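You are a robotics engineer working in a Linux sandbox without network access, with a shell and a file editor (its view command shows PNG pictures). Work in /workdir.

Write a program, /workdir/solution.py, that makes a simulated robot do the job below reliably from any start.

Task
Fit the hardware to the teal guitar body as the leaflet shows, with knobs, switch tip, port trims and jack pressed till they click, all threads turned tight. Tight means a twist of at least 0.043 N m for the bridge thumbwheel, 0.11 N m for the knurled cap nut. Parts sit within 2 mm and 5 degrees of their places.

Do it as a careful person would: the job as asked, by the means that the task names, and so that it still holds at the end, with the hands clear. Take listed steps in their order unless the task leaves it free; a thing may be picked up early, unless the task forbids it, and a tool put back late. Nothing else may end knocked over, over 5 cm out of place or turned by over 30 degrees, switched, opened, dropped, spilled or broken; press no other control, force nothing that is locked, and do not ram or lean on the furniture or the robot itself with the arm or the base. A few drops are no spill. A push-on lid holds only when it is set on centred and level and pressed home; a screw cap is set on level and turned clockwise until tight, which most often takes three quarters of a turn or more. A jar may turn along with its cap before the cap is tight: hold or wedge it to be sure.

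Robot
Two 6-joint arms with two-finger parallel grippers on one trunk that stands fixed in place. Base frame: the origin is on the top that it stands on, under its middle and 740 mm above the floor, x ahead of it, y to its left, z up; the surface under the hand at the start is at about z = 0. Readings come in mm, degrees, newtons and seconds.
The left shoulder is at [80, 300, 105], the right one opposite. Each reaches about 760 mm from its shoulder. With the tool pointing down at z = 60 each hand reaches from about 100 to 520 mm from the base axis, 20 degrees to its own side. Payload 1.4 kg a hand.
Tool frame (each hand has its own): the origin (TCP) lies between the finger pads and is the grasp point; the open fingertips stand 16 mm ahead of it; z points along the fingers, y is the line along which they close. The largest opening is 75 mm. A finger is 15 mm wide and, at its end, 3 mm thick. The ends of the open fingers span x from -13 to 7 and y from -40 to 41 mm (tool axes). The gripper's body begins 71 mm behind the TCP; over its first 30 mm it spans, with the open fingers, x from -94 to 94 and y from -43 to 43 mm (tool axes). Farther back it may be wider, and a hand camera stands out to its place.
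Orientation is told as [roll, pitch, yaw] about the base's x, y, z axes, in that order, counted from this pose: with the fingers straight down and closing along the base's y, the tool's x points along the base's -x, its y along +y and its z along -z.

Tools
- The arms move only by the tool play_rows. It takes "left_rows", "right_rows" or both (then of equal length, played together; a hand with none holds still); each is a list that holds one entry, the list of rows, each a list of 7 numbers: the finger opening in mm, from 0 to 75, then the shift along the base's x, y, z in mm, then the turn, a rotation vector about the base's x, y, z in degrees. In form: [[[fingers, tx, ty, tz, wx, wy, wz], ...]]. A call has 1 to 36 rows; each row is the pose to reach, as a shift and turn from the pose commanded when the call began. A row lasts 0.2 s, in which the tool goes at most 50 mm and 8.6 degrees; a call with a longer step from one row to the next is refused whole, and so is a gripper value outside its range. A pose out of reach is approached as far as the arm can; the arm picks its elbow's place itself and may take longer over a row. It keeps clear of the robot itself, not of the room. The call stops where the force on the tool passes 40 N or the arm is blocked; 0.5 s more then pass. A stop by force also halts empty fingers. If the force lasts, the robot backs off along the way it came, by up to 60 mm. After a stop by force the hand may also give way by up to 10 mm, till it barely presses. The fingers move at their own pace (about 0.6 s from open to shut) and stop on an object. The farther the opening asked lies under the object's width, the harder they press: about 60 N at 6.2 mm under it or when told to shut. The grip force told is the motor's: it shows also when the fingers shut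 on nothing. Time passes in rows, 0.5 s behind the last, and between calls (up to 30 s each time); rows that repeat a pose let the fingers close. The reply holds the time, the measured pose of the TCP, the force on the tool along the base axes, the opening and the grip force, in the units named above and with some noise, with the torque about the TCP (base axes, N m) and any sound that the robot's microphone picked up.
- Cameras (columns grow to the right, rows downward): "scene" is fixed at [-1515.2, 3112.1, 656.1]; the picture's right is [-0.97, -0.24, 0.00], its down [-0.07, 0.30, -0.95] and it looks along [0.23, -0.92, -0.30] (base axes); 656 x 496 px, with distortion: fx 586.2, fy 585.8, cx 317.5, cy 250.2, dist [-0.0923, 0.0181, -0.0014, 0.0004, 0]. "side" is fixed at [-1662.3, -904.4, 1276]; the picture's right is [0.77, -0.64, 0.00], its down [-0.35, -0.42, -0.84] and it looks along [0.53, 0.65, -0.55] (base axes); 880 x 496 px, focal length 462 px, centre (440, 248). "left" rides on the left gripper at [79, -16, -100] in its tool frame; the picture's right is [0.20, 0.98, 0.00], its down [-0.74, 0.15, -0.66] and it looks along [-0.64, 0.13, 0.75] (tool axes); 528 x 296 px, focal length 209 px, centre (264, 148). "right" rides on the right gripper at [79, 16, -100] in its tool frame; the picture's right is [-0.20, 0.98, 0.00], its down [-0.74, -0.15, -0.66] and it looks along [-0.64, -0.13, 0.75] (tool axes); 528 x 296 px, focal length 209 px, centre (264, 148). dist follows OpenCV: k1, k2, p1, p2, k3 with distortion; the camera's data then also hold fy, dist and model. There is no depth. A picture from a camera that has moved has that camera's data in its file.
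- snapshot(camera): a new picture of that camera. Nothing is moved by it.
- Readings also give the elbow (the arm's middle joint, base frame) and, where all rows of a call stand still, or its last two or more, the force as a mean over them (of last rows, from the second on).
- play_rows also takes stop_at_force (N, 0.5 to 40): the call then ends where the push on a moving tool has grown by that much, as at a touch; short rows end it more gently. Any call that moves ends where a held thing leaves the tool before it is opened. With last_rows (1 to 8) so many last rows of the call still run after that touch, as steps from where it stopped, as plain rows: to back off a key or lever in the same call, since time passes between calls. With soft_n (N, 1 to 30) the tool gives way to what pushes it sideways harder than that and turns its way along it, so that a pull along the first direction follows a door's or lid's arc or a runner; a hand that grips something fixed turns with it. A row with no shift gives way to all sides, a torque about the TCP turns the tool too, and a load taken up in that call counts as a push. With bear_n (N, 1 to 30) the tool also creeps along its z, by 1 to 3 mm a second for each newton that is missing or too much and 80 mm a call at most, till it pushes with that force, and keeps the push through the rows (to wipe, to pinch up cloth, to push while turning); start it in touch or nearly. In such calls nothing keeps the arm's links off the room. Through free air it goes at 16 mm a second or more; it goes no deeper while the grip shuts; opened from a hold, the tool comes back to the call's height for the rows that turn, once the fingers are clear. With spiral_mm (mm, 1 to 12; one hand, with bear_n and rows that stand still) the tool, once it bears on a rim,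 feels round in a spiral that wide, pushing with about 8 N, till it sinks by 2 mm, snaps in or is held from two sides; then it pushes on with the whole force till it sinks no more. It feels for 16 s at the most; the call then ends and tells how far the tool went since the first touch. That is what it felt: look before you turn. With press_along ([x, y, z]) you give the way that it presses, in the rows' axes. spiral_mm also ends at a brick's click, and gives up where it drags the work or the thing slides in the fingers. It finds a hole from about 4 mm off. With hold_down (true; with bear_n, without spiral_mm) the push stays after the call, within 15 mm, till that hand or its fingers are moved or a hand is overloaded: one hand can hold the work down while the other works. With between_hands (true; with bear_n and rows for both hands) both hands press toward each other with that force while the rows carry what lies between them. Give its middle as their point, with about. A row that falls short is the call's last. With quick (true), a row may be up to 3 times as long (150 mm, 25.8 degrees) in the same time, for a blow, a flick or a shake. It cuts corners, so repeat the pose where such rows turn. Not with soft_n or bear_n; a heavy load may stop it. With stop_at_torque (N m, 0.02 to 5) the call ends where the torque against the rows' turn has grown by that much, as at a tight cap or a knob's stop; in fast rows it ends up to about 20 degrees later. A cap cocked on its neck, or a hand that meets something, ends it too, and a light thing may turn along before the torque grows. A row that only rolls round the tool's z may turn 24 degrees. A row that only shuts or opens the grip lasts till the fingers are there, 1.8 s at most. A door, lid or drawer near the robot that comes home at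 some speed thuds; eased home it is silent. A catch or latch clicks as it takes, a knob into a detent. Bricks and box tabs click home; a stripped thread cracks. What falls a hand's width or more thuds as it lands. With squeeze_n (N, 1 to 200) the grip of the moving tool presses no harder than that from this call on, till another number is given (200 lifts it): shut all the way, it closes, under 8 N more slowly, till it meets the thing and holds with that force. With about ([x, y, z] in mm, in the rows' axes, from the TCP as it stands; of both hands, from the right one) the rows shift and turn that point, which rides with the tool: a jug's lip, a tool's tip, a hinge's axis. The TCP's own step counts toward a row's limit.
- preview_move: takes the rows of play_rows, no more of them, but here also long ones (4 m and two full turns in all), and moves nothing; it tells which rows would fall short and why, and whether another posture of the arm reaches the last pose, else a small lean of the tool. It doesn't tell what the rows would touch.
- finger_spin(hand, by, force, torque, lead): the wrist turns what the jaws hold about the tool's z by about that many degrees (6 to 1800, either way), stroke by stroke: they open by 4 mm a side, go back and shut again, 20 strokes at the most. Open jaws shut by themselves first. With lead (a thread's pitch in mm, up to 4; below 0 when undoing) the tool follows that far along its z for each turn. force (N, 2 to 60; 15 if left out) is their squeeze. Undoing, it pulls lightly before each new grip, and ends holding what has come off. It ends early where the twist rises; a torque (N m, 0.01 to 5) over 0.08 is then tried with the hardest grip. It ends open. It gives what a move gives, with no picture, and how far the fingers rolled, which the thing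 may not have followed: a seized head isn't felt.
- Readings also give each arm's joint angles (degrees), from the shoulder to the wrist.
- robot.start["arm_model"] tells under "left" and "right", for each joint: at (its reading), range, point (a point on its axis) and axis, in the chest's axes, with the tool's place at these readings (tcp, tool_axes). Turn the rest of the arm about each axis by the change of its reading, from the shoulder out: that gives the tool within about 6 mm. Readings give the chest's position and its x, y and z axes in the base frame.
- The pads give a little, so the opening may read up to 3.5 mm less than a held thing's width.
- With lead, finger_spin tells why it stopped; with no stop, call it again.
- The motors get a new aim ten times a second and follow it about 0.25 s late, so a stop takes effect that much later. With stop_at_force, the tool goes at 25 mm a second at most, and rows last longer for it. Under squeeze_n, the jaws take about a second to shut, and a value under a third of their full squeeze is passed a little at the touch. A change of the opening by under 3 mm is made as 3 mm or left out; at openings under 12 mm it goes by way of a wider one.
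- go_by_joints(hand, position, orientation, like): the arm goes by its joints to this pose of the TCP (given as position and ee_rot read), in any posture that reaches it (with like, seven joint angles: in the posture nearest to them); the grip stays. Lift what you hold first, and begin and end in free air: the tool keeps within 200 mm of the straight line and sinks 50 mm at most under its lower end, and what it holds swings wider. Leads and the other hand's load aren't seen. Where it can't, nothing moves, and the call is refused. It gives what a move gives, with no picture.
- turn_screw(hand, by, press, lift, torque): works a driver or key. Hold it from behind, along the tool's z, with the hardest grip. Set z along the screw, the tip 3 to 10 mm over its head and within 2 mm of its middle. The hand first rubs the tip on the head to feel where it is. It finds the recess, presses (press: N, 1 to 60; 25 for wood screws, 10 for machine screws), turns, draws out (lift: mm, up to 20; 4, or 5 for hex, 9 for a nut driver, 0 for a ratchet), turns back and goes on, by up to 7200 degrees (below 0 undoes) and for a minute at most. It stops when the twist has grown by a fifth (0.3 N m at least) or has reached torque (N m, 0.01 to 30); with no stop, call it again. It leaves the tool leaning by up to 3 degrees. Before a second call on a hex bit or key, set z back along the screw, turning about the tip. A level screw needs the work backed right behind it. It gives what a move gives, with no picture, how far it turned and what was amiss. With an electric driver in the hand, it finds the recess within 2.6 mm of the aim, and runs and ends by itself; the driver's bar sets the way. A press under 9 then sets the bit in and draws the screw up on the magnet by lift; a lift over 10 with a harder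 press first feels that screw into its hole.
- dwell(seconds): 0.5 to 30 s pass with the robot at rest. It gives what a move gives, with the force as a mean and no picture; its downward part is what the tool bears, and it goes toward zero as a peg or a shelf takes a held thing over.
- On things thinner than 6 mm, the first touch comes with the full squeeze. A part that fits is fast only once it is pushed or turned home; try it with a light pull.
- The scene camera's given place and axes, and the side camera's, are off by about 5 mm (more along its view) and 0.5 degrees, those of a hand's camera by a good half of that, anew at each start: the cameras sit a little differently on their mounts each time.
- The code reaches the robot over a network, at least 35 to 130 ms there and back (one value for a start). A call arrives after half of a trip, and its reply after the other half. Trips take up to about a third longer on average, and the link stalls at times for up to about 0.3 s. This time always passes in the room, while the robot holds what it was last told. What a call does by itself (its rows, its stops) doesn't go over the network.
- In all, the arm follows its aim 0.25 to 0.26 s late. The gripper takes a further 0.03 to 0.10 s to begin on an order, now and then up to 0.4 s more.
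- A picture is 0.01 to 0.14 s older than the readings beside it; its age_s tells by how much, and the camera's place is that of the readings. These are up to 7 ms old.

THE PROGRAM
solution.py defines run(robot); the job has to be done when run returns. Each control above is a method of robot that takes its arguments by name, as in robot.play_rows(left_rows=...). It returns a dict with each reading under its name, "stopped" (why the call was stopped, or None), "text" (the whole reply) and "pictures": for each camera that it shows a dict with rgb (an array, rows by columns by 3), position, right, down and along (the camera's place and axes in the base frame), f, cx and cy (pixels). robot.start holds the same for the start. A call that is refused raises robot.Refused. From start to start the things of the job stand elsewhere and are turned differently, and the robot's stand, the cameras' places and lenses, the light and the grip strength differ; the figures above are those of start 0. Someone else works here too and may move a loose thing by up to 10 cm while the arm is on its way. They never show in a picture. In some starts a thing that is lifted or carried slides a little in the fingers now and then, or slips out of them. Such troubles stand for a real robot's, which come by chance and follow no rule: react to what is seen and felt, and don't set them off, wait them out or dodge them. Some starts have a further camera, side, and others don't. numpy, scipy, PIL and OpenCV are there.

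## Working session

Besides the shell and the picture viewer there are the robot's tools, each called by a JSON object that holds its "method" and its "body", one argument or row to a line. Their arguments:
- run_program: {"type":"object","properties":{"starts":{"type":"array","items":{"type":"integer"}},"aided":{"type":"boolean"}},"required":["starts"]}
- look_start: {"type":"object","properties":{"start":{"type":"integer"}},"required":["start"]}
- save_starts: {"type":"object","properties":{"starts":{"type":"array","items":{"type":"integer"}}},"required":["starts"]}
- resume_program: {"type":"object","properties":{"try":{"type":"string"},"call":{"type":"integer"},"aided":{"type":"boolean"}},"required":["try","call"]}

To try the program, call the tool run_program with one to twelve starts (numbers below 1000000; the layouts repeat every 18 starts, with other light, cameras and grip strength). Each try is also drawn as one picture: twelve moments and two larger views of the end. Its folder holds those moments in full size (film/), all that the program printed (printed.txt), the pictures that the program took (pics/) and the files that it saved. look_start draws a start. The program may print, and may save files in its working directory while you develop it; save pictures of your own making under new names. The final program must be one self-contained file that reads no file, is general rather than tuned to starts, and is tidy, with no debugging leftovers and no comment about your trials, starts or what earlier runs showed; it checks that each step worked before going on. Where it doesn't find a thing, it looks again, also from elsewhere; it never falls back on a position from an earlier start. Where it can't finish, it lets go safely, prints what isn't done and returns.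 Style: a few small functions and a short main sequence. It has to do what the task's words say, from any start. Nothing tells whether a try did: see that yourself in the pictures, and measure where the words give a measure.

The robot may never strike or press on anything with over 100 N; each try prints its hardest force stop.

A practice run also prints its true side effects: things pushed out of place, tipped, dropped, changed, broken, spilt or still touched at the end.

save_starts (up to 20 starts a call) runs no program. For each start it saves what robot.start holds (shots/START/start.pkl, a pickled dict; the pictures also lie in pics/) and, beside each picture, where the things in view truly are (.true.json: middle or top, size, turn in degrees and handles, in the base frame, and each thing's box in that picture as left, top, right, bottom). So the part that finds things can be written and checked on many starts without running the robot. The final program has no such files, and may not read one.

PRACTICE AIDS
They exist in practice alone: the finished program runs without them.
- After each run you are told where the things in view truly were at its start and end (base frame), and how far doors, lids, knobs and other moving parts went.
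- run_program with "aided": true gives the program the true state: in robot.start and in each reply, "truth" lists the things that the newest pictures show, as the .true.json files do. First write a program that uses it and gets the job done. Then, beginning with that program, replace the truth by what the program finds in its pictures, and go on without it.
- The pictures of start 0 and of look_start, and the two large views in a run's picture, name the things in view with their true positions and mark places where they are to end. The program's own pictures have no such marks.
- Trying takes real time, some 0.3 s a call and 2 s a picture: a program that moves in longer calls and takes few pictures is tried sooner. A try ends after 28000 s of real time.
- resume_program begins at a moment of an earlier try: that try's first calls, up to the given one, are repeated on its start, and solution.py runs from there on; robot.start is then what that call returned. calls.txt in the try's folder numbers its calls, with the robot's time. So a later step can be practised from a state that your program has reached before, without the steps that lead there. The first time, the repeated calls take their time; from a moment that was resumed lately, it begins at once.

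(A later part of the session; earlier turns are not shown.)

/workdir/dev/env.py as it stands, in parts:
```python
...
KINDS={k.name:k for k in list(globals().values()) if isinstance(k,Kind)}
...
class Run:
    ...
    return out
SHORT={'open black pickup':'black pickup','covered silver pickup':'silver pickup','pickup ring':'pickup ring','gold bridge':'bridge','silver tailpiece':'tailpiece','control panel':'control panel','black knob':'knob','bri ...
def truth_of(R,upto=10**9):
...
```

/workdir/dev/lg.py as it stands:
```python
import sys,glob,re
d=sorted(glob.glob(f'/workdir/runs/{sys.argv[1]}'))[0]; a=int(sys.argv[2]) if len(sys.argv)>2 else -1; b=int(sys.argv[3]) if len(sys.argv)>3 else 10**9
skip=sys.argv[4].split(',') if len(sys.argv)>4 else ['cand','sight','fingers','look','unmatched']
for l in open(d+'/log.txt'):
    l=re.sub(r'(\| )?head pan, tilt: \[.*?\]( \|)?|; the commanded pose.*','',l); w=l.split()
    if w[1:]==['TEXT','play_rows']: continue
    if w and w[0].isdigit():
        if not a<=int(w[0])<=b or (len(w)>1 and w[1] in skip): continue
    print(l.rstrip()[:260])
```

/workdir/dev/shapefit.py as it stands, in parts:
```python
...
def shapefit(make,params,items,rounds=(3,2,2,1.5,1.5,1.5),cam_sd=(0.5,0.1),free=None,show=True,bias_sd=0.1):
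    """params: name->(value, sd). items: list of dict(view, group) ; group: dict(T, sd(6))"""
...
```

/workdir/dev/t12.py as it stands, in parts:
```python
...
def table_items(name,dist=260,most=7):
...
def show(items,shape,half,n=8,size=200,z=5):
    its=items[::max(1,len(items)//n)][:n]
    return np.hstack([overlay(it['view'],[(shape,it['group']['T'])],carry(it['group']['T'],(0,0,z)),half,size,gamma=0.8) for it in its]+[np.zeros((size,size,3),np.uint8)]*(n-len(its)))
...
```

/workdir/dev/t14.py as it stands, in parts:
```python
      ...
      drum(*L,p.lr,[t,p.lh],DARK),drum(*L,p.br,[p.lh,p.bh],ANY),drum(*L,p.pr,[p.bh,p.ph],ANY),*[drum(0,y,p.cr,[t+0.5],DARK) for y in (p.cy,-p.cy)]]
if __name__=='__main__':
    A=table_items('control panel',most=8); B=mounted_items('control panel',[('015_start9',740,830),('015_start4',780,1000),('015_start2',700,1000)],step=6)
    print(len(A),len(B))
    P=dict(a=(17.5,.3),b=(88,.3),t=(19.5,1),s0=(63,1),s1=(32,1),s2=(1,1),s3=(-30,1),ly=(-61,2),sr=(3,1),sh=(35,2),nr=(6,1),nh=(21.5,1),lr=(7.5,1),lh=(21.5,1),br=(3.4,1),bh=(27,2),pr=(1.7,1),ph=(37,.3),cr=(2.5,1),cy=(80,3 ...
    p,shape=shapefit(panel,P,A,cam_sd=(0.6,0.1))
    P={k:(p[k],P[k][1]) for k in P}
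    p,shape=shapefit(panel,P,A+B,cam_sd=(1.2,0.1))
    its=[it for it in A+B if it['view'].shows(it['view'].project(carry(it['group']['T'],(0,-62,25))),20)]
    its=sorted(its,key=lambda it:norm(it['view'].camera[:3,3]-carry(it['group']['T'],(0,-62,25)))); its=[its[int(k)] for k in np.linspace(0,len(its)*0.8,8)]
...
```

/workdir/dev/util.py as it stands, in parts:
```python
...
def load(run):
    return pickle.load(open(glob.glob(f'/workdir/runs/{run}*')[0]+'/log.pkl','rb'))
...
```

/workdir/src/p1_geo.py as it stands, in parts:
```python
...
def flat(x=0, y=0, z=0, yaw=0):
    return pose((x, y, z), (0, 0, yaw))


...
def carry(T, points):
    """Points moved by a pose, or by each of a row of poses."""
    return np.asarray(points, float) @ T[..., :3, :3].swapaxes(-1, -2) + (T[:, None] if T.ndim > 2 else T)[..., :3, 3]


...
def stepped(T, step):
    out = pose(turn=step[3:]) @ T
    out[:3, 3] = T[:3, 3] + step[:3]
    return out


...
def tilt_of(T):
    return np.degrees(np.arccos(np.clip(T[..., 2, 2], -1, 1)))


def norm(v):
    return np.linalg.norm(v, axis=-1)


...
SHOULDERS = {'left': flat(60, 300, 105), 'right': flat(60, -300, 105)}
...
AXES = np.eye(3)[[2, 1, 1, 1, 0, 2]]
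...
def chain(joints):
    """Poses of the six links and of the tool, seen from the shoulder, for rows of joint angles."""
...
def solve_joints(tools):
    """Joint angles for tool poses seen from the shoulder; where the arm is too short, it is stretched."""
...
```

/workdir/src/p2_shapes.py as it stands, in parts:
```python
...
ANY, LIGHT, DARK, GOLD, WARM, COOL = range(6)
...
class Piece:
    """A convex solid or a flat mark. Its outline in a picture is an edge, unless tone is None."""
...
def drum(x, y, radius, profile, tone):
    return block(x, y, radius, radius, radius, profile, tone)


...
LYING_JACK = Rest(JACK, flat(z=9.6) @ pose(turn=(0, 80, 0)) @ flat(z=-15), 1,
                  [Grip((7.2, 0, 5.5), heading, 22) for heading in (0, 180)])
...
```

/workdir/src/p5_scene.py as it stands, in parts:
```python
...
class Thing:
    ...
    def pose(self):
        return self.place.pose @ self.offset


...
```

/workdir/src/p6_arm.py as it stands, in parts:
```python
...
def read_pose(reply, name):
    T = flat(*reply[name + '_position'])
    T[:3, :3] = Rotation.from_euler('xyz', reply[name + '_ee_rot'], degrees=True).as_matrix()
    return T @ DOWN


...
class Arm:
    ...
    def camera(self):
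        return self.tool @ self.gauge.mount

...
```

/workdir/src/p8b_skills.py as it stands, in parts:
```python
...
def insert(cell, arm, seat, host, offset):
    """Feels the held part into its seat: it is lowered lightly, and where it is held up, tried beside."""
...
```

View /workdir/tmp/v.png

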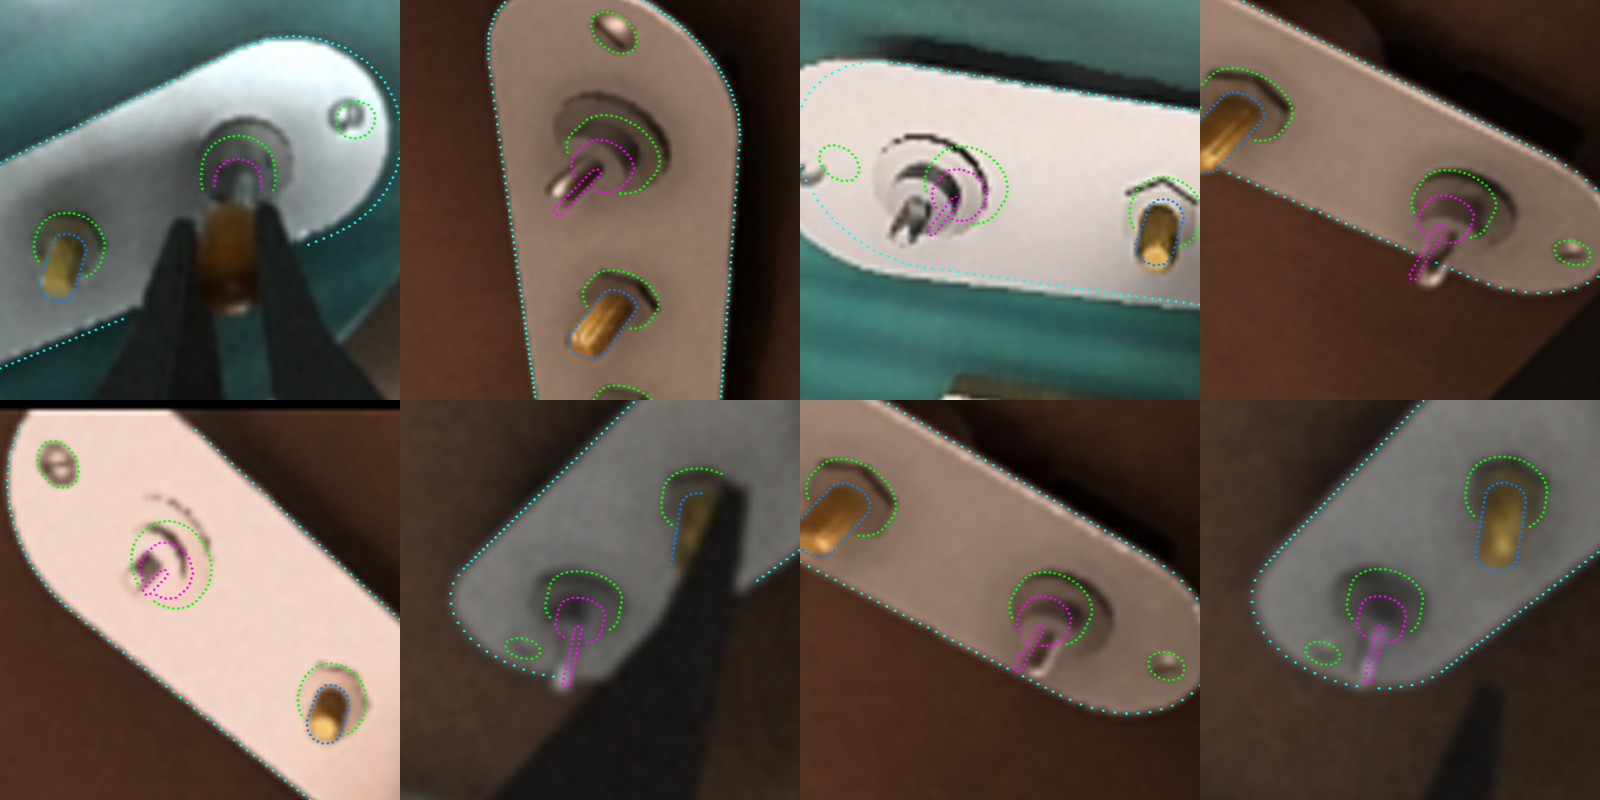

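```bash
cd /workdir && python3 - <<'E'
s=open('dev/t14.py').read()
s=s.replace("ly=(-61,2)","ly=(-63.5,1)").replace("pr=(1.7,1)","pr=(1.7,.1)").replace("cy=(80,3)","cy=(81.5,1)").replace("s0=(63,1),s1=(32,1),s2=(1,1),s3=(-30,1)","s0=(63.5,1),s1=(32.5,1),s2=(1.5,1),s3=(-29.5,1)").replace("b=(88,.3)","b=(88,.03)")
s=s.replace("    p,shape=shapefit(panel,P,A+B,cam_sd=(1.2,0.1))\n","    B=[]\n")
open('dev/t14.py','w').write(s)
E
python3 dev/t14.py; python3 - <<'E'
import json,glob
for f in glob.glob('/workdir/shots/2/pics/*.true.json')[:1]:
    d=json.load(open(f))
    for t in d['things']:
        print({k:v for k,v in t.items() if k not in('box',)}) if set(t)-{'name','centre','size','yaw','tilt','foot_top_z','box'} or 'guitar' in t['name'] else None
    print([t['name'] for t in d['things']])
E
```

```text
15 9
a=17.57 b=88.01 t=19.99(±0.2) s0=63.40 s1=32.33 s2=1.33 s3=-29.58 ly=-63.52 sr=2.91 sh=34.72(±0.2) nr=5.68 nh=22.52(±0.2) lr=7.77 lh=23.04(±0.2) br=4.48 bh=25.90(±0.2) pr=1.66 ph=36.94(±0.2) cr=3.03 cy=81.42 bias -0.01
 support/mad per piece: 0:0.99/0.11 1:0.74/0.29 2:0.79/0.28 3:0.76/0.32 4:0.77/0.27 5:0.64/0.26 6:0.61/0.34 7:0.67/0.32 8:0.68/0.29 9:0.64/0.30 10:0.54/0.28 11:0.52/0.44 12:0.53/0.40 13:0.58/0.34
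['open black pickup', 'covered silver pickup', 'pickup ring', 'pickup ring', 'gold bridge', 'silver tailpiece', 'control panel', 'black knob', 'black knob', 'black knob', 'bridge thumbwheel', 'knurled cap nut', 'bridge thumbwheel', 'knurled cap nut', 'amber switch tip', 'jack socket']
```

```bash
cd /workdir && cat > dev/t15.py <<'E'
exec(open('/workdir/dev/t12.py').read())
ims=[]
def go(name,make,params,half,**k):
    items=table_items(name,dist=190,most=5); print(name,len(items)); p,shape=shapefit(make,params,items,cam_sd=(0.6,0.1))
    items.sort(key=lambda it:norm(it['view'].camera[:3,3]-it['group']['T'][:3,3]))
    return show(items[:16],shape,half,8,200,KINDS[name].height/2)
ims.append(go('knob',lambda p:[drum(0,0,p.r,[0,p.h,(p.H-0.8,p.i*0.5),(p.H,p.i)],DARK)],dict(r=(9.5,.05),h=(15,2),H=(18,.3),i=(4,2)),16))
ims.append(go('cap nut',lambda p:[drum(0,0,p.r,[0,p.h,(p.H,p.i)],ANY),drum(0,0,p.q,[p.H],LIGHT)],dict(r=(8,.1),h=(12.5,2),H=(14,.3),i=(1,1),q=(7,1)),16))
ims.append(go('thumbwheel',lambda p:[drum(0,0,p.r,[0,p.H],GOLD),drum(0,0,p.q,[p.H],DARK),drum(0,0,p.r,[p.H],GOLD)],dict(r=(9,.5),H=(6,.3),q=(2.5,1)),16))
ims.append(go('switch tip',lambda p:[drum(0,0,p.r,[(0,p.j),p.a,p.h,(p.H-0.8,p.i*0.5),(p.H,p.i)],GOLD)],dict(r=(5,.3),j=(0.8,1),a=(9,2),h=(13.5,2),H=(17,.3),i=(3.5,1)),16))
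def tr(p): return [drum(0,0,p.r,[p.a,p.h,(p.H,p.i)],GOLD),drum(0,0,p.q,[(0,1),1.5,p.a],GOLD),drum(0,0,p.d,[p.D],DARK)]
ims.append(go('large port trim',tr,dict(r=(19.5,.2),a=(12,1),h=(13.5,1),H=(15,.3),i=(1.5,1),q=(16,1),d=(14,1),D=(15,1)),26))
ims.append(go('small port trim',tr,dict(r=(15.5,.2),a=(12,1),h=(13.5,1),H=(15,.3),i=(1.5,1),q=(12,1),d=(10,1),D=(15,1)),22))
ims.append(go('jack',lambda p:[drum(0,0,p.r,[(0,0.8),1.5,p.a],COOL),drum(0,0,p.R,[p.a,p.b],COOL),drum(0,0,p.q,[p.b,p.H],COOL),drum(0,0,p.d,[p.H],DARK)],dict(r=(7.3,.5),a=(21.2,1),R=(11,.2),b=(23.5,1),q=(7.6,1),H=(29.5,.5),d=(3,1)),22))
cv2.imwrite('/workdir/tmp/v.png',np.vstack(ims)[:,:,::-1])
E
python3 dev/t15.py
```

```text
knob 23
r=9.52 h=14.40 H=17.75 i=2.40(±0.2) bias -0.26
 support/mad per piece: 0:0.96/0.15
cap nut 26
r=7.98 h=11.45 H=13.61 i=0.97 q=7.01 bias 0.01
 support/mad per piece: 0:0.77/0.12 1:0.73/0.12
thumbwheel 41
r=8.79 H=5.49 q=2.69 bias 0.09
 support/mad per piece: 0:0.69/0.15 1:0.97/0.16 2:0.65/0.29
switch tip 16
r=4.92 j=0.69 a=9.30(±0.5) h=12.91 H=16.51 i=2.43(±0.2) bias -0.09
 support/mad per piece: 0:0.84/0.19
large port trim 8
r=19.62 a=13.80 h=13.89 H=14.99(±0.2) i=1.08(±0.2) q=16.40 d=13.72 D=14.91 bias 0.14
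 support/mad per piece: 0:0.79/0.17 1:0.69/0.24 2:0.99/0.16
small port trim 14
r=15.65 a=13.77 h=13.60 H=14.97 i=0.79 q=12.44 d=9.80 D=14.97 bias 0.06
 support/mad per piece: 0:0.79/0.17 1:0.71/0.21 2:0.93/0.14
jack 12
r=7.27 a=21.55 R=11.00 b=23.48 q=7.62 H=29.46 d=2.91 bias -0.05
 support/mad per piece: 0:0.51/0.48 1:0.42/0.50 2:0.52/0.39 3:1.00/0.07
```

View /workdir/tmp/v.png

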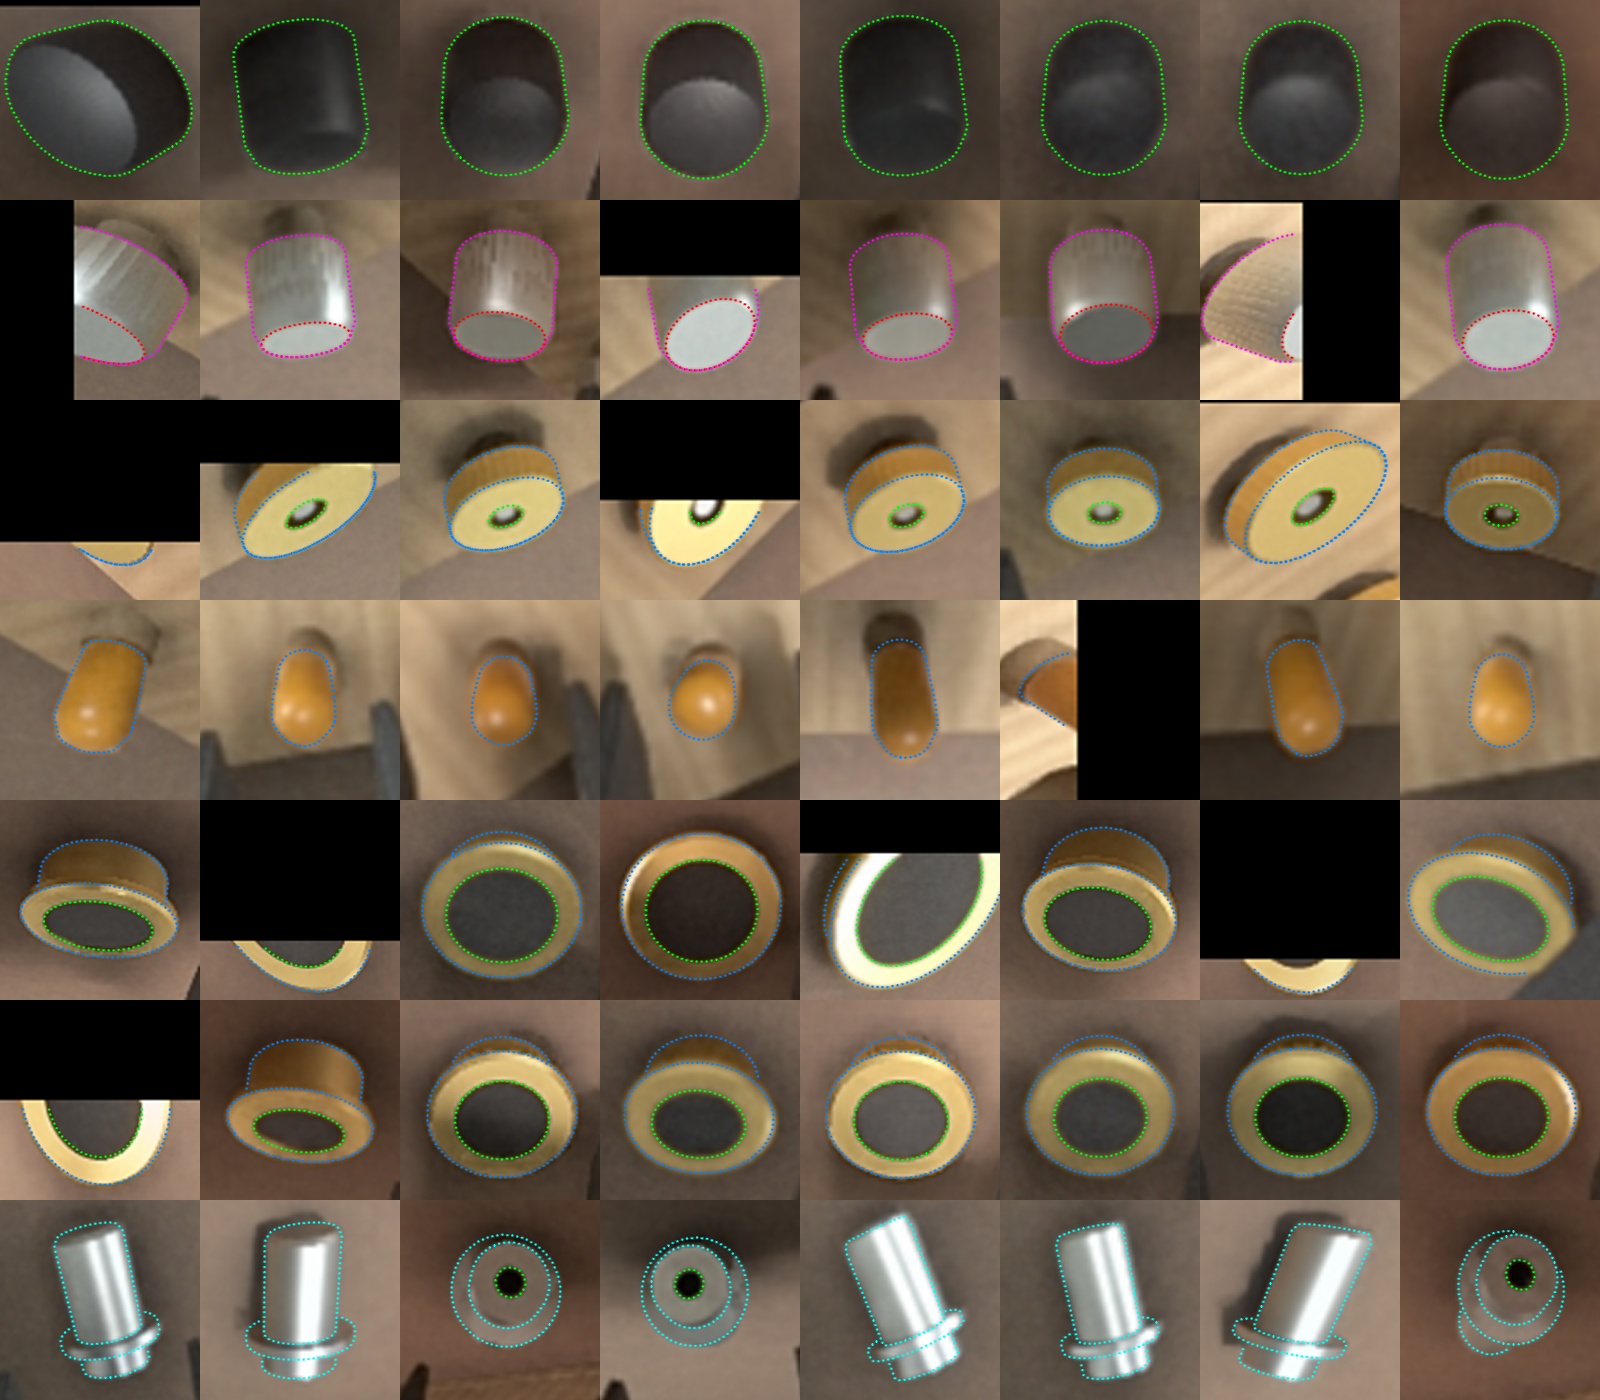

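```bash
cd /workdir && cat > dev/t16.py <<'E'
exec(open('/workdir/dev/t12.py').read())
import json
for s in range(18):
    for f in glob.glob(f'/workdir/shots/{s}/pics/*.true.json'):
        t=[t for t in json.load(open(f))['things'] if 'jack' in t['name']]
        if t: print(s,t[0]['centre'],t[0]['size'],t[0]['tilt'],t[0]['foot_top_z'],end=' | '); break
items=table_items('jack',dist=260,most=8); items=[it for it in items if tilt_of(it['group']['T'])>30]
for g in {id(it['group']):it['group'] for it in items}.values(): g['T']=g['T']@inv(LYING_JACK.pose); g['sd']=np.array([3,3,.01,.01,.01,5])
def mk(p):
    T=flat(z=p.z)@pose(turn=(0,p.t,0))@flat(z=-15)
    return [Piece(carry(T,q.points),q.tone,True) for q in [drum(0,0,p.r,[(0,p.c),p.c2,p.a],COOL),drum(0,0,p.R,[p.a,p.b],COOL),drum(0,0,p.q,[p.b,p.H],COOL)]]
print(len(items))
p,shape=shapefit(mk,dict(z=(9.6,1),t=(80,5),c=(0.8,1),c2=(1.5,1),r=(7.3,.5),a=(21.2,1),R=(11,.2),b=(23.5,1),q=(7.6,1),H=(29.5,.5)),items,cam_sd=(0.6,0.1),rounds=(4,3,3,2,2,1.5,1.5))
items.sort(key=lambda it:norm(it['view'].camera[:3,3]-it['group']['T'][:3,3]))
cv2.imwrite('/workdir/tmp/v.png',np.vstack([show(items[k:k+6],shape,22,6,260,10) for k in (0,6)])[:,:,::-1])
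E
python3 dev/t16.py
```

```text
1 [549.0, -417.0, 10.0] [22.0, 22.0, 30.0] 80 [-4.0, 23.0] | 2 [246.0, -416.0, 10.0] [22.0, 22.0, 30.0] 80 [-4.0, 23.0] | 3 [222.0, -655.0, 10.0] [22.0, 22.0, 30.0] 80 [-7.0, 26.0] | 4 [423.0, -269.0, 10.0] [22.0, 22.0, 30.0] 80 [-4.0, 24.0] | 5 [448.0, -316.0, 10.0] [22.0, 22.0, 30.0] 80 [-5.0, 25.0] | 6 [561.0, -6.0, 10.0] [22.0, 22.0, 30.0] 80 [-4.0, 23.0] | 8 [551.0, -669.0, 10.0] [22.0, 22.0, 30.0] 80 [-4.0, 23.0] | 9 [452.0, -267.0, 10.0] [22.0, 22.0, 30.0] 80 [-7.0, 27.0] | 10 [256.0, -656.0, 10.0] [22.0, 22.0, 30.0] 81 [-6.0, 25.0] | 11 [334.0, -539.0, 10.0] [22.0, 22.0, 30.0] 81 [-6.0, 25.0] | 13 [381.0, -542.0, 10.0] [22.0, 22.0, 30.0] 80 [-8.0, 27.0] | 15 [399.0, -293.0, 10.0] [22.0, 22.0, 30.0] 80 [-6.0, 26.0] | 16 [308.0, -814.0, 10.0] [22.0, 22.0, 30.0] 81 [-6.0, 25.0] | 17 [478.0, -371.0, 10.0] [22.0, 22.0, 30.0] 80 [-6.0, 26.0] | 34
z=9.75(±0.3) t=81.33(±0.2) c=0.06 c2=1.74(±0.7) r=7.33 a=20.73 R=10.97 b=23.68 q=7.39 H=29.54 bias -0.39
 support/mad per piece: 0:0.62/0.23 1:0.33/0.39 2:0.41/0.34
```

View /workdir/tmp/v.png

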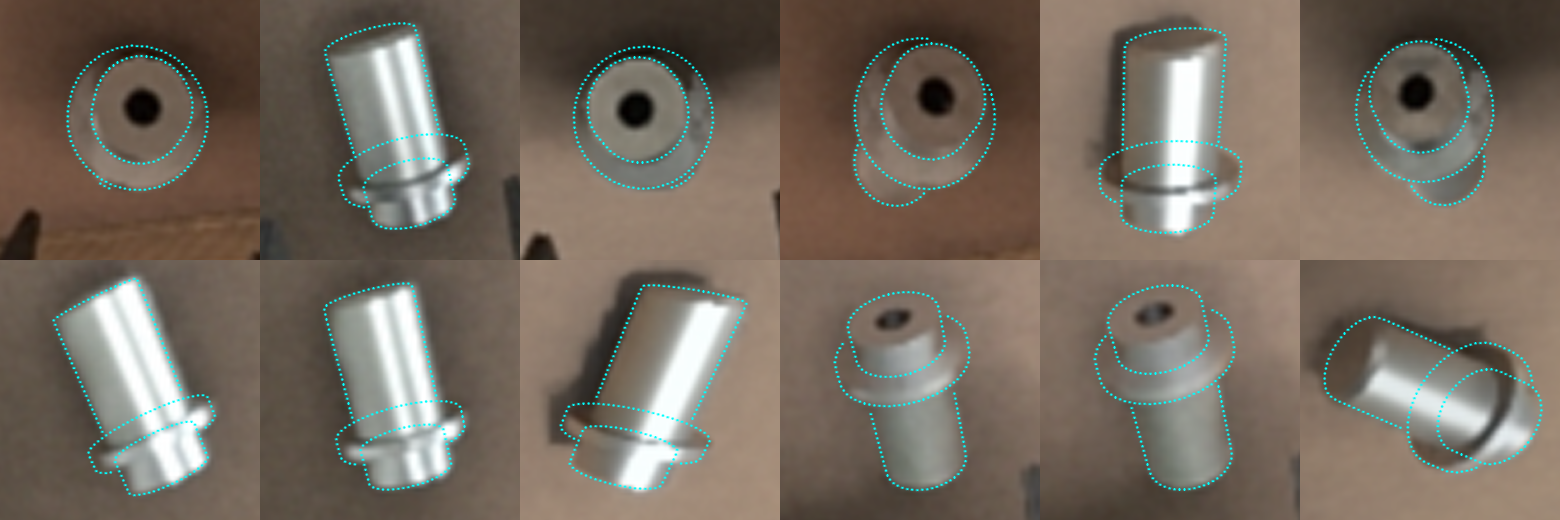

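```bash
cd /workdir && cat > dev/tr.py <<'E'
"""tr.py RUN [call] : true poses on the body (body frame) at a call, from the latest truth of each"""
import sys; sys.path.insert(0,'/workdir/dev')
from env import *
def onbody(R,call=10**9):
    body=None; seen={}
    for i,(n,k,r) in enumerate(R.log[:call-R.base+1]):
        tr=r.get('truth') or []
        for t in tr:
            if t['name']=='teal guitar body': body=t
        if body is None: continue
        TB=flat(*body['centre'][:2],38,body['yaw']+90)@flat(-6,10.7)
        for t in tr:
            if t['name'] in SHORT and t is not body and 'centre' in t and any(u is body for u in tr):
                p=carry(inv(TB),t['centre'])
                if abs(p[0])<175 and abs(p[1])<190 and -12<p[2]<30:
                    key=[k for k in seen if k[0]==SHORT[t['name']] and norm(np.subtract(k[1:],p[:2]))<12]
                    seen[key[0] if key else (SHORT[t['name']],*p[:2])]=(i+R.base,p,t['yaw']-body['yaw'],t['tilt'])
    return body,seen
if __name__=='__main__':
    R=Run(sys.argv[1]); body,seen=onbody(R,int(sys.argv[2]) if len(sys.argv)>2 else 10**9)
    print(body['centre'],body['yaw'])
    for k,(c,p,y,t) in seen.items(): print('%5d %-16s'%(c,k[0]),p.round(1),y%360,t)
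E
for r in 9 4; do python3 dev/tr.py 015_start$r 1000; done; for r in 2 3; do python3 dev/tr.py 015_start$r | grep -E "panel|tip"; done
```

```text
[358.0, 101.0, 29.0] -90.0
  995 black pickup     [0.  0.3 2. ] 180.0 0
  995 silver pickup    [  0.  -83.7   2. ] 180.0 0
  995 pickup ring      [0.  0.3 4. ] 359.0 0
  193 pickup ring      [  3.  -78.7  17. ] 180.0 0
  995 tailpiece        [ 1.  99.3  9. ] 180.0 0
  631 cap nut          [ 43.  100.3  22. ] 349.0 0
  447 cap nut          [-45.  105.3  23. ] 337.0 53
  995 cap nut          [-66.  111.3   7. ] 320.0 180
  631 thumbwheel       [38.  45.3  5. ] 346.0 0
  995 bridge           [ 1.  44.3 15. ] 0.0 2
  995 control panel    [-95.   48.3   1. ] 0.0 0
  752 thumbwheel       [-36.   45.3   7. ] 213.0 0
  995 knob             [-95.   19.3  13. ] 182.0 0
  995 knob             [-95.   81.3  13. ] 190.0 0
  995 knob             [-95.   50.3  13. ] 343.0 0
  995 switch tip       [-75.  -18.7   6. ] 36.0 106
[358.0, 202.0, 29.0] -90.0
  808 black pickup     [-1.   0.3  2. ] 180.0 0
  808 silver pickup    [  0.  -84.7   2. ] 0.0 0
  808 pickup ring      [-1.   0.3  4. ] 0.0 0
  808 pickup ring      [  1.  -83.7   4. ] 0.0 0
  808 tailpiece        [ -1.  100.3   9. ] 0.0 0
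  808 cap nut          [41.  99.3 18. ] 40.0 0
  808 cap nut          [-43.   99.3  19. ] 237.0 0
  808 thumbwheel       [37.  44.3  5. ] 135.0 0
  808 thumbwheel       [-37.   44.3   5. ] 122.0 0
  808 bridge           [-1.  44.3 14. ] 0.0 0
  808 control panel    [-95.   45.3  11. ] 0.0 6
  729 control panel    [-95.   46.1  11. ] 0.0 6
  729 switch tip       [  1.2 -54.6   5. ] 268.0 90Traceback (most recent call last):
  File "/workdir/dev/tr.py", line 21, in <module>
    print(body['centre'],body['yaw'])
          ~~~~^^^^^^^^^^
TypeError: 'NoneType' object is not subscriptable
```

```bash
cd /workdir && for r in 9 2 3; do echo $r; python3 dev/lg.py 015_start$r 0 2000 | grep -E "STROKE (5|12|16|20|25|30|40|60) |crack" | cut -c1-150; done; python3 dev/lg.py 015_start4 449 458 | cut -c1-220;  python3 dev/lg.py 015_start4 642 652 | cut -c1-220
python3 - <<'E'
import sys; sys.path.insert(0,'/workdir/dev')
from env import *
S=[]
for run in ('015_start9','015_start4','015_start2'):
    R=Run(run); lines=[l.split() for l in open(R.dir+'/log.txt')]
    calls={int(w[0]):w for w in lines if len(w)>3 and w[1]=='push'}
    for c in calls:
        if c-1 in calls: continue
        k=c; seq=[]
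        arm='left' if 'left_rows' in R.log[c][1] else 'right'
        j=c-1
        while R.log[j][0]=='snapshot': j-=1
        p0=np.array(R.log[j][2][arm+'_position']); cmd=np.zeros(3)
        while k in calls and float(calls[k][6])<1.6:
            cmd+=R.log[k][1][arm+'_rows'][0][-1][1:4]; seq.append(np.array(R.log[k][2][arm+'_position'])-p0-cmd); k+=1
        S.append(seq)
for n in range(5):
    a=np.array([s[n] for s in S if len(s)>n]); d=np.array([s[n]-s[n-1] for s in S if len(s)>n and n])
    print(n,len(a),a.mean(0),a.std(0), d.std(0) if n else '')
E
```

```text
9
352 STROKE 5 464 0.02 0.02 0.02 15.4  [-2.40 -4.30 -0.90] (((394.0 212.0 61.0) -155.0))
361 STROKE 12 508 0.02 0.03 0.03 15.0  [-1.80 -5.50 0.30] (((394.0 212.0 61.0) 162.0))
370 STROKE 16 552 0.00 0.03 0.03 15.0  [-1.30 -2.90 -0.50] (((394.0 212.0 61.0) 117.0))
378 STROKE 20 596 -0.03 0.03 0.03 15.0  [-1.50 -3.30 -3.80] (((394.0 212.0 60.0) 73.0))
387 STROKE 25 640 -0.02 0.04 0.04 15.0  [-2.30 -3.30 -0.50] (((394.0 212.0 60.0) 30.0))
396 STROKE 30 684 -0.02 0.04 0.04 15.0  [-2.80 -4.20 2.50] (((394.0 212.0 60.0) -13.0))
405 STROKE 40 728 -0.01 0.03 0.03 15.0  [-1.20 -3.70 -5.80] (((394.0 212.0 60.0) -57.0))
414 STROKE 60 772 0.03 0.02 0.02 14.7  [-1.90 -4.20 -2.20] (((394.0 212.0 60.0) -101.0))
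569 STROKE 5 660 0.03 0.04 0.04 17.5  [-2.00 -4.30 0.50] (((390.0 157.0 44.0) -68.0))
577 STROKE 12 724 0.00 0.02 0.02 17.1  [-2.40 -5.10 0.60] (((390.0 157.0 44.0) -128.0))
586 STROKE 16 788 -0.01 0.03 0.03 16.4  [-2.20 -4.90 -0.10] (((390.0 157.0 44.0) 168.0))
594 STROKE 20 852 0.01 0.08 0.08 16.4  [-1.60 -3.70 -2.80] (((390.0 157.0 44.0) 99.0))
603 STROKE 25 916 0.06 0.02 0.02 16.4  [-2.40 -4.50 0.20] (((390.0 157.0 43.0) 28.0))
611 STROKE 30 980 -0.01 0.02 0.02 16.8  [0.10 2.00 1.90] (((390.0 157.0 43.0) -39.0))
620 STROKE 40 1044 -0.02 0.08 0.08 16.8  [-1.30 -3.90 0.00] (((390.0 157.0 43.0) -102.0))
629 STROKE 60 1108 -0.01 0.29 0.29 16.1  [2.80 3.40 1.50] (((390.0 157.0 43.0) -104.0))
2
3
333 STROKE 5 724 -0.01 0.00 0.00 0.00  [-0.80 -0.60 0.10] ()
341 STROKE 12 792 0.05 0.02 0.02 0.00  [-1.50 -1.00 0.60] ()
349 STROKE 16 860 0.00 -0.01 -0.01 0.70  [-2.10 -0.60 -0.60] ()
358 STROKE 20 928 0.01 0.01 0.01 0.00  [-1.80 -1.00 -0.70] ()
366 STROKE 25 996 0.05 0.00 0.00 0.00  [-1.80 -1.60 -0.50] ()
375 STROKE 30 1064 0.02 -0.01 -0.01 0.00  [-2.30 -0.10 0.20] ()
382 STROKE 40 1132 0.01 0.01 0.01 0.00  [-1.50 -0.60 -0.10] ()
390 STROKE 60 1200 -0.01 0.05 0.05 0.00  [-2.10 0.10 -0.90] ()
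665 STROKE 5 2152 0.02 0.00 0.00 0.00  [-1.80 -0.10 -0.30] (((397.0 -227.0 41.0) -176.0))
674 STROKE 12 2352 0.01 -0.01 -0.01 0.00  [2.30 -0.80 0.40] (((397.0 -227.0 41.0) -176.0))
683 STROKE 16 2552 0.06 0.04 0.04 0.00  [2.70 -0.50 -0.30] (((397.0 -227.0 41.0) -176.0))
692 STROKE 20 2752 0.01 0.01 0.01 0.00  [1.50 0.20 0.80] (((397.0 -227.0 41.0) -176.0))
703 STROKE 25 2952 0.01 0.00 0.00 0.00  [3.10 -1.10 -0.10] (((397.0 -227.0 41.0) -176.0))
714 STROKE 30 3152 -0.02 0.02 0.02 0.00  [2.00 0.40 0.20] (((397.0 -227.0 41.0) -176.0))
724 STROKE 40 3352 -0.01 0.01 0.01 0.00  [0.90 -0.50 0.40] (((397.0 -227.0 41.0) -176.0))
734 STROKE 60 3552 -0.02 -0.02 -0.02 0.00  [1.90 -1.00 -0.30] (((397.0 -227.0 41.0) -176.0))
449 opened 0.01
452 focus 0.46 866 [0.09 0.02 -0.23 0.00 0.01 0.02]
456 TEXT play_rows stopped in row 17 (left hand): the held thing left the tool
456 PRINT the left arm was stopped: stopped in row 17 (left hand): the held thing left the tool
456 CHECKPOINT cap nut real 558 cpu 30
456 PLAN cap nut left 60.2 True 28.0
642 opened 0.00
645 focus 0.48 1496 [-0.14 -0.27 0.38 0.05 0.10 -0.04]
648 TEXT play_rows stopped in row 17 (left hand): the held thing left the tool
648 PRINT the left arm was stopped: stopped in row 17 (left hand): the held thing left the tool
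648 CHECKPOINT thumbwheel real 963 cpu 33
648 PLAN thumbwheel left 38.6 True 21.0
650 new knob [410.1 -273.1] 0.04 0.39
652 focus 0.69 447 [0.47 0.84 -0.71 0.06 -0.05 0.21]
0 64 [ 0.04 -0.05  0.4 ] [0.61 0.48 0.73] 
1 42 [-0.09 -0.06  0.36] [0.63 0.55 0.86] [0.44 0.4  0.78]
2 31 [-0.09 -0.01  0.48] [0.71 0.62 1.02] [0.38 0.38 0.77]
3 18 [-0.27 -0.11  0.57] [0.66 0.7  0.57] [0.36 0.35 1.29]
4 10 [-0.23 -0.05  0.85] [0.51 0.62 0.57] [0.45 0.3  0.46]
```

```bash
cd /workdir && python3 dev/lg.py 015_start9 752 1200 | grep -E "TRY|press|seen|PLAN" | awk '{if($2=="TRY"||$2=="seen"||$2=="PLAN")print; else printf "%s ", $3"/"$4"/"$7$8 "  "}' | cut -c1-420; cat dev/layouts.py
```

```text
768 TRY switch tip (0 0) [0.35 -0.77 2.81 -0.07 -0.21 -0.14] [0.90 2.10 4.90]
769 seen [0.24 1.00 5.13 -1.02 1.46 0.20]
5.55/1.45/3.80]   5.06/2.96/6.40]   4.56/4.47/9.70]   4.38/6.28/9.50]   3.98/7.88/13.6]   3.48/9.39/14.3]   3.00/10.9/14.3]   2.51/12.4/18.0]   1.62/13.5/23.0]   0.83/14.7/22.6]   0.35/16.3/23.0]   -1.04/16.9/23.3]   -2.72/17.2/24.0]   -3.92/18.0/25.4]   788 PLAN knob left 0.00 True 0.00
812 TRY knob (0 0) [-1.03 -0.16 11.3 -0.07 0.05 -0.06] [3.50 -1.00 11.1]
813 seen [-1.27 0.02 11.8 -0.11 0.15 -0.09]
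823 TRY knob (0 0) [-0.17 0.73 11.1 0.08 -0.03 0.17] [0.50 0.20 9.10]
824 seen [-0.58 0.42 11.8 0.15 0.09 0.18]
837 TRY knob (0.70 0.00) [0.89 0.61 1.81 -0.17 -0.39 -0.21] [4.10 -1.00 14.3]
838 seen [0.97 0.57 2.32 -0.43 -0.33 -0.39]
2.08/1.56/13.4]   -0.42/1.07/11.0]   -1.52/1.96/16.2]snap   -2.00/3.49/21.1]   -2.68/4.80/21.8]   -3.09/6.40/24.5]   -4.27/7.21/29.0]   850 PLAN knob left 0.00 True 0.00
872 TRY knob (0 0) [-0.36 -0.54 3.56 -0.09 0.31 -0.16] [3.10 3.20 14.0]
873 seen [0.27 1.07 4.88 -0.02 0.27 0.14]
4.94/1.75/11.1]   2.41/1.22/6.60]   0.70/1.51/8.00]   -0.10/2.71/14.2]   -1.03/3.78/18.1]snap   -1.32/5.49/21.5]   -2.87/5.94/24.2]   -4.26/6.55/26.5]   886 PLAN knob left 0.00 True 0.00
912 TRY knob (0 0) [-0.82 0.17 1.19 -0.09 -0.23 -0.19] [3.00 0.60 11.0]
913 seen [0.36 1.22 1.23 -0.12 -0.42 -0.12]
1.07/1.49/9.80]   0.06/2.48/14.8]   -2.66/1.77/12.0]   -3.75/2.68/16.0]snap   -4.24/4.18/20.4]   923 PLAN knob left 0.00 True 0.00
945 TRY knob (0 0) [-0.88 0.12 2.06 -0.31 0.14 -0.11] [0.10 2.60 12.2]
946 seen [0.03 0.84 3.20 -0.57 0.05 0.25]
3.37/1.88/8.20]   2.39/2.90/15.5]   -0.92/1.59/9.80]   -2.05/2.46/12.3]snap   -2.32/4.19/17.8]   -2.62/5.89/22.5]   -4.19/6.32/23.2]   958 PLAN jack right 171.0 False 0.00
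964 PLAN jack right 171.0 False 0.00
981 PLAN jack left 111.0 True 41.0
1006 TRY jack (0 0) [1.40 0.15 7.54 0.70 -0.65 -0.34] [-3.40 -0.60 5.60]
1007 seen [0.63 0.12 8.44 0.74 -0.42 -0.59]
1.39/1.11/0.30]   -0.01/1.72/3.80]   -0.23/3.49/6.90]   -0.27/5.46/6.30]   -0.58/7.14/10.0]   -1.31/8.41/11.1]   -1.71/10.0/12.1]   -2.25/11.5/14.0]   -2.11/13.6/13.4]   -2.53/15.2/15.6]   -2.46/17.3/15.9]   -2.67/19.1/17.2]   -2.92/20.8/16.7]   -3.26/22.5/17.4]   1037 PLAN large port trim left 34.8 True 10.0
1066 TRY large port trim (0 0) [-0.73 -1.80 3.09 -0.94 -0.01 -0.27] [4.30 -0.10 6.70]
1067 seen [-0.23 -0.11 2.87 -0.79 0.35 0.03]
3.30/0.74/2.70]   2.14/1.59/7.10]   1.90/3.35/7.20]   1.37/4.82/11.1]   0.79/6.24/13.0]   0.20/7.64/14.4]   -0.13/9.31/15.1]   -0.49/11.0/17.5]   -2.09/11.4/20.2]snap   -2.05/13.4/20.3]   -2.41/15.0/22.7]   -3.76/15.7/24.3]   -4.00/17.4/26.4]   1095 PLAN small port trim left 0.09 True 0.00
1112 TRY small port trim (0 0) [0.69 0.61 3.39 0.33 0.38 0.46] [1.90 -0.50 5.10]
1113 seen [0.55 1.47 2.98 3.11 -0.00 0.31]
1.20/1.32/6.00]   0.64/2.76/8.60]   0.02/4.14/11.2]   -0.48/5.63/13.1]   -0.89/7.23/16.0]   -2.26/7.86/15.9]snap   -2.72/9.39/19.9]   -3.20/10.9/21.3]   -4.30/11.8/23.6]   1137 PLAN small port trim left 83.3 True 34.0
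1161 TRY small port trim (0 0) [0.01 -0.83 11.5 -0.36 -0.24 -0.11] [3.60 0.80 4.50]
1162 seen [0.14 -0.38 11.9 -0.64 -0.24 -0.00]
1170 TRY small port trim (0 0) [0.14 0.86 3.54 -0.01 -0.06 -0.20] [4.60 -0.10 9.00]
1171 seen [-0.12 0.22 4.55 -3.09 0.65 -0.02]
0.55/0.41/1.90]   -0.19/1.67/4.90]   -0.58/3.28/7.80]   -1.17/4.68/7.90]   -1.68/6.18/12.9]   -2.06/7.80/12.3]   -3.44/8.42/15.1]snap   -3.87/9.99/17.2]   -4.04/11.8/18.4]   
import json,glob,pickle,numpy as np
SHORT={'open black pickup':'black','covered silver pickup':'silver','pickup ring':'ring','gold bridge':'bridge','silver tailpiece':'tailpiece','control panel':'panel','black knob':'knob','bridge thumbwheel':'wheel','knurled cap nut':'nut','amber switch tip':'tip','jack socket':'jack','large port trim':'large','small port trim':'small','teal guitar body':'body'}
def layout(s):
    T=[]
    ls=[json.load(open(f))['things'] for f in sorted(glob.glob(f'/workdir/shots/{s}/pics/*.true.json'))]
    for f in glob.glob(f'/workdir/runs/00[4-6]_start{s}/log.pkl'):
        ls+=[r['truth'] for n,k,r in pickle.load(open(f,'rb')) if 'truth' in r]
    for l in ls:
        for t in l:
            t=dict(t); t['k']=SHORT.get(t['name'],t['name'])
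            if 'centre' in t and not any(u['k']==t['k'] and np.linalg.norm(np.subtract(u['centre'],t['centre']))<5 for u in T): T.append(t)
    return T
if __name__=='__main__':
    A={s:layout(s) for s in range(18)}
    pickle.dump(A,open('/workdir/tmp/layouts.pkl','wb'))
    for s,T in A.items():
        n=sum(t['k'] in SHORT.values() for t in T)
        print(s,n,' '.join(f"{t['k'][:4]}({t['centre'][0]:.0f},{t['centre'][1]:.0f}"+(f",{t['yaw']:.0f})" if t['k'] not in('knob','large','small','nut','tip') else ')') for t in T if t['k'] in SHORT.values() and t['k'] not in('nut',)))
    print(set(t['k'] for T in A.values() for t in T))
```

```bash
cd /workdir && cat > dev/t17.py <<'E'
import sys; sys.path.insert(0,'/workdir/dev')
from env import *
def jac(q):
    fr=np.array(chain(q))[:,0]; tcp=fr[-1][:3,3]
    ax=np.array([f[:3,:3]@a for f,a in zip(fr[:6],AXES)]); return np.c_[np.cross(ax,tcp-fr[:6,:3,3])/1000,ax]
for run in ('015_start9','015_start4','015_start2','015_start3'):
    R=Run(run); lines=[l.split() for l in open(R.dir+'/log.txt')]
    calls={int(w[0]):w for w in lines if len(w)>3 and w[1] in('press','push')}
    D={a:[] for a in SHOULDERS}
    for c in calls:
        if c-1 in calls: continue
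        arm='left' if 'left_rows' in R.log[c][1] else 'right'; j=c-1
        while R.log[j][0]=='snapshot': j-=1
        S=SHOULDERS[arm]; r0=R.log[j][2]; V=read_pose(r0,arm); W0=np.r_[r0[arm+'_ft_force'],r0[arm+'_moment']]; k=c
        while k in calls and not R.log[k][2]['stopped']:
            r=R.log[k][2]; V=stepped(V,np.array(R.log[k][1][arm+'_rows'][0][-1][1:])); q=solve_joints(inv(S)@read_pose(r,arm))
            W=np.r_[r[arm+'_ft_force'],r[arm+'_moment']]-W0
            D[arm].append(np.r_[solve_joints(inv(S)@V)-q,-jac(q)@W]); k+=1
    for a,d in D.items():
        d=np.array(d)
        if len(d)>20:
            kk=(d[:,:6]*d[:,6:]).sum(0)/(d[:,6:]**2).sum(0); print(run,a,len(d),'deg/Nm',kk,'resid deg',(d[:,:6]-kk*d[:,6:]).std(0),'max tau',abs(d[:,6:]).max(0))
E
python3 dev/t17.py
```

```text
015_start9 left 165 deg/Nm [ 0.14  0.13  0.13 -0.07  2.86  0.14] resid deg [0.11 0.23 0.25 0.7  0.49 0.16] max tau [ 3.44 11.22  7.55  1.87  1.76  0.37]
015_start9 right 53 deg/Nm [ 0.14  0.11  0.14 -0.17  3.04 -0.53] resid deg [0.08 0.38 0.54 0.7  0.43 0.13] max tau [ 3.04 10.37  6.39  2.61  0.89  0.37]
015_start4 left 164 deg/Nm [ 0.12  0.11  0.15 -0.3   0.87 -0.08] resid deg [0.12 0.21 0.26 0.54 0.22 0.1 ] max tau [ 2.17 10.57  7.17  1.97  0.63  0.41]
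015_start2 right 29 deg/Nm [-0.04  0.05  0.04  0.03  0.42 -0.35] resid deg [0.07 0.48 0.95 0.53 0.1  0.06] max tau [0.7  4.04 3.82 1.8  0.24 0.21]
015_start3 right 62 deg/Nm [0.16 0.13 0.13 0.28 2.32 1.13] resid deg [0.08 0.2  0.22 0.68 0.44 0.16] max tau [2.92 4.76 6.87 1.17 0.86 0.17]
```

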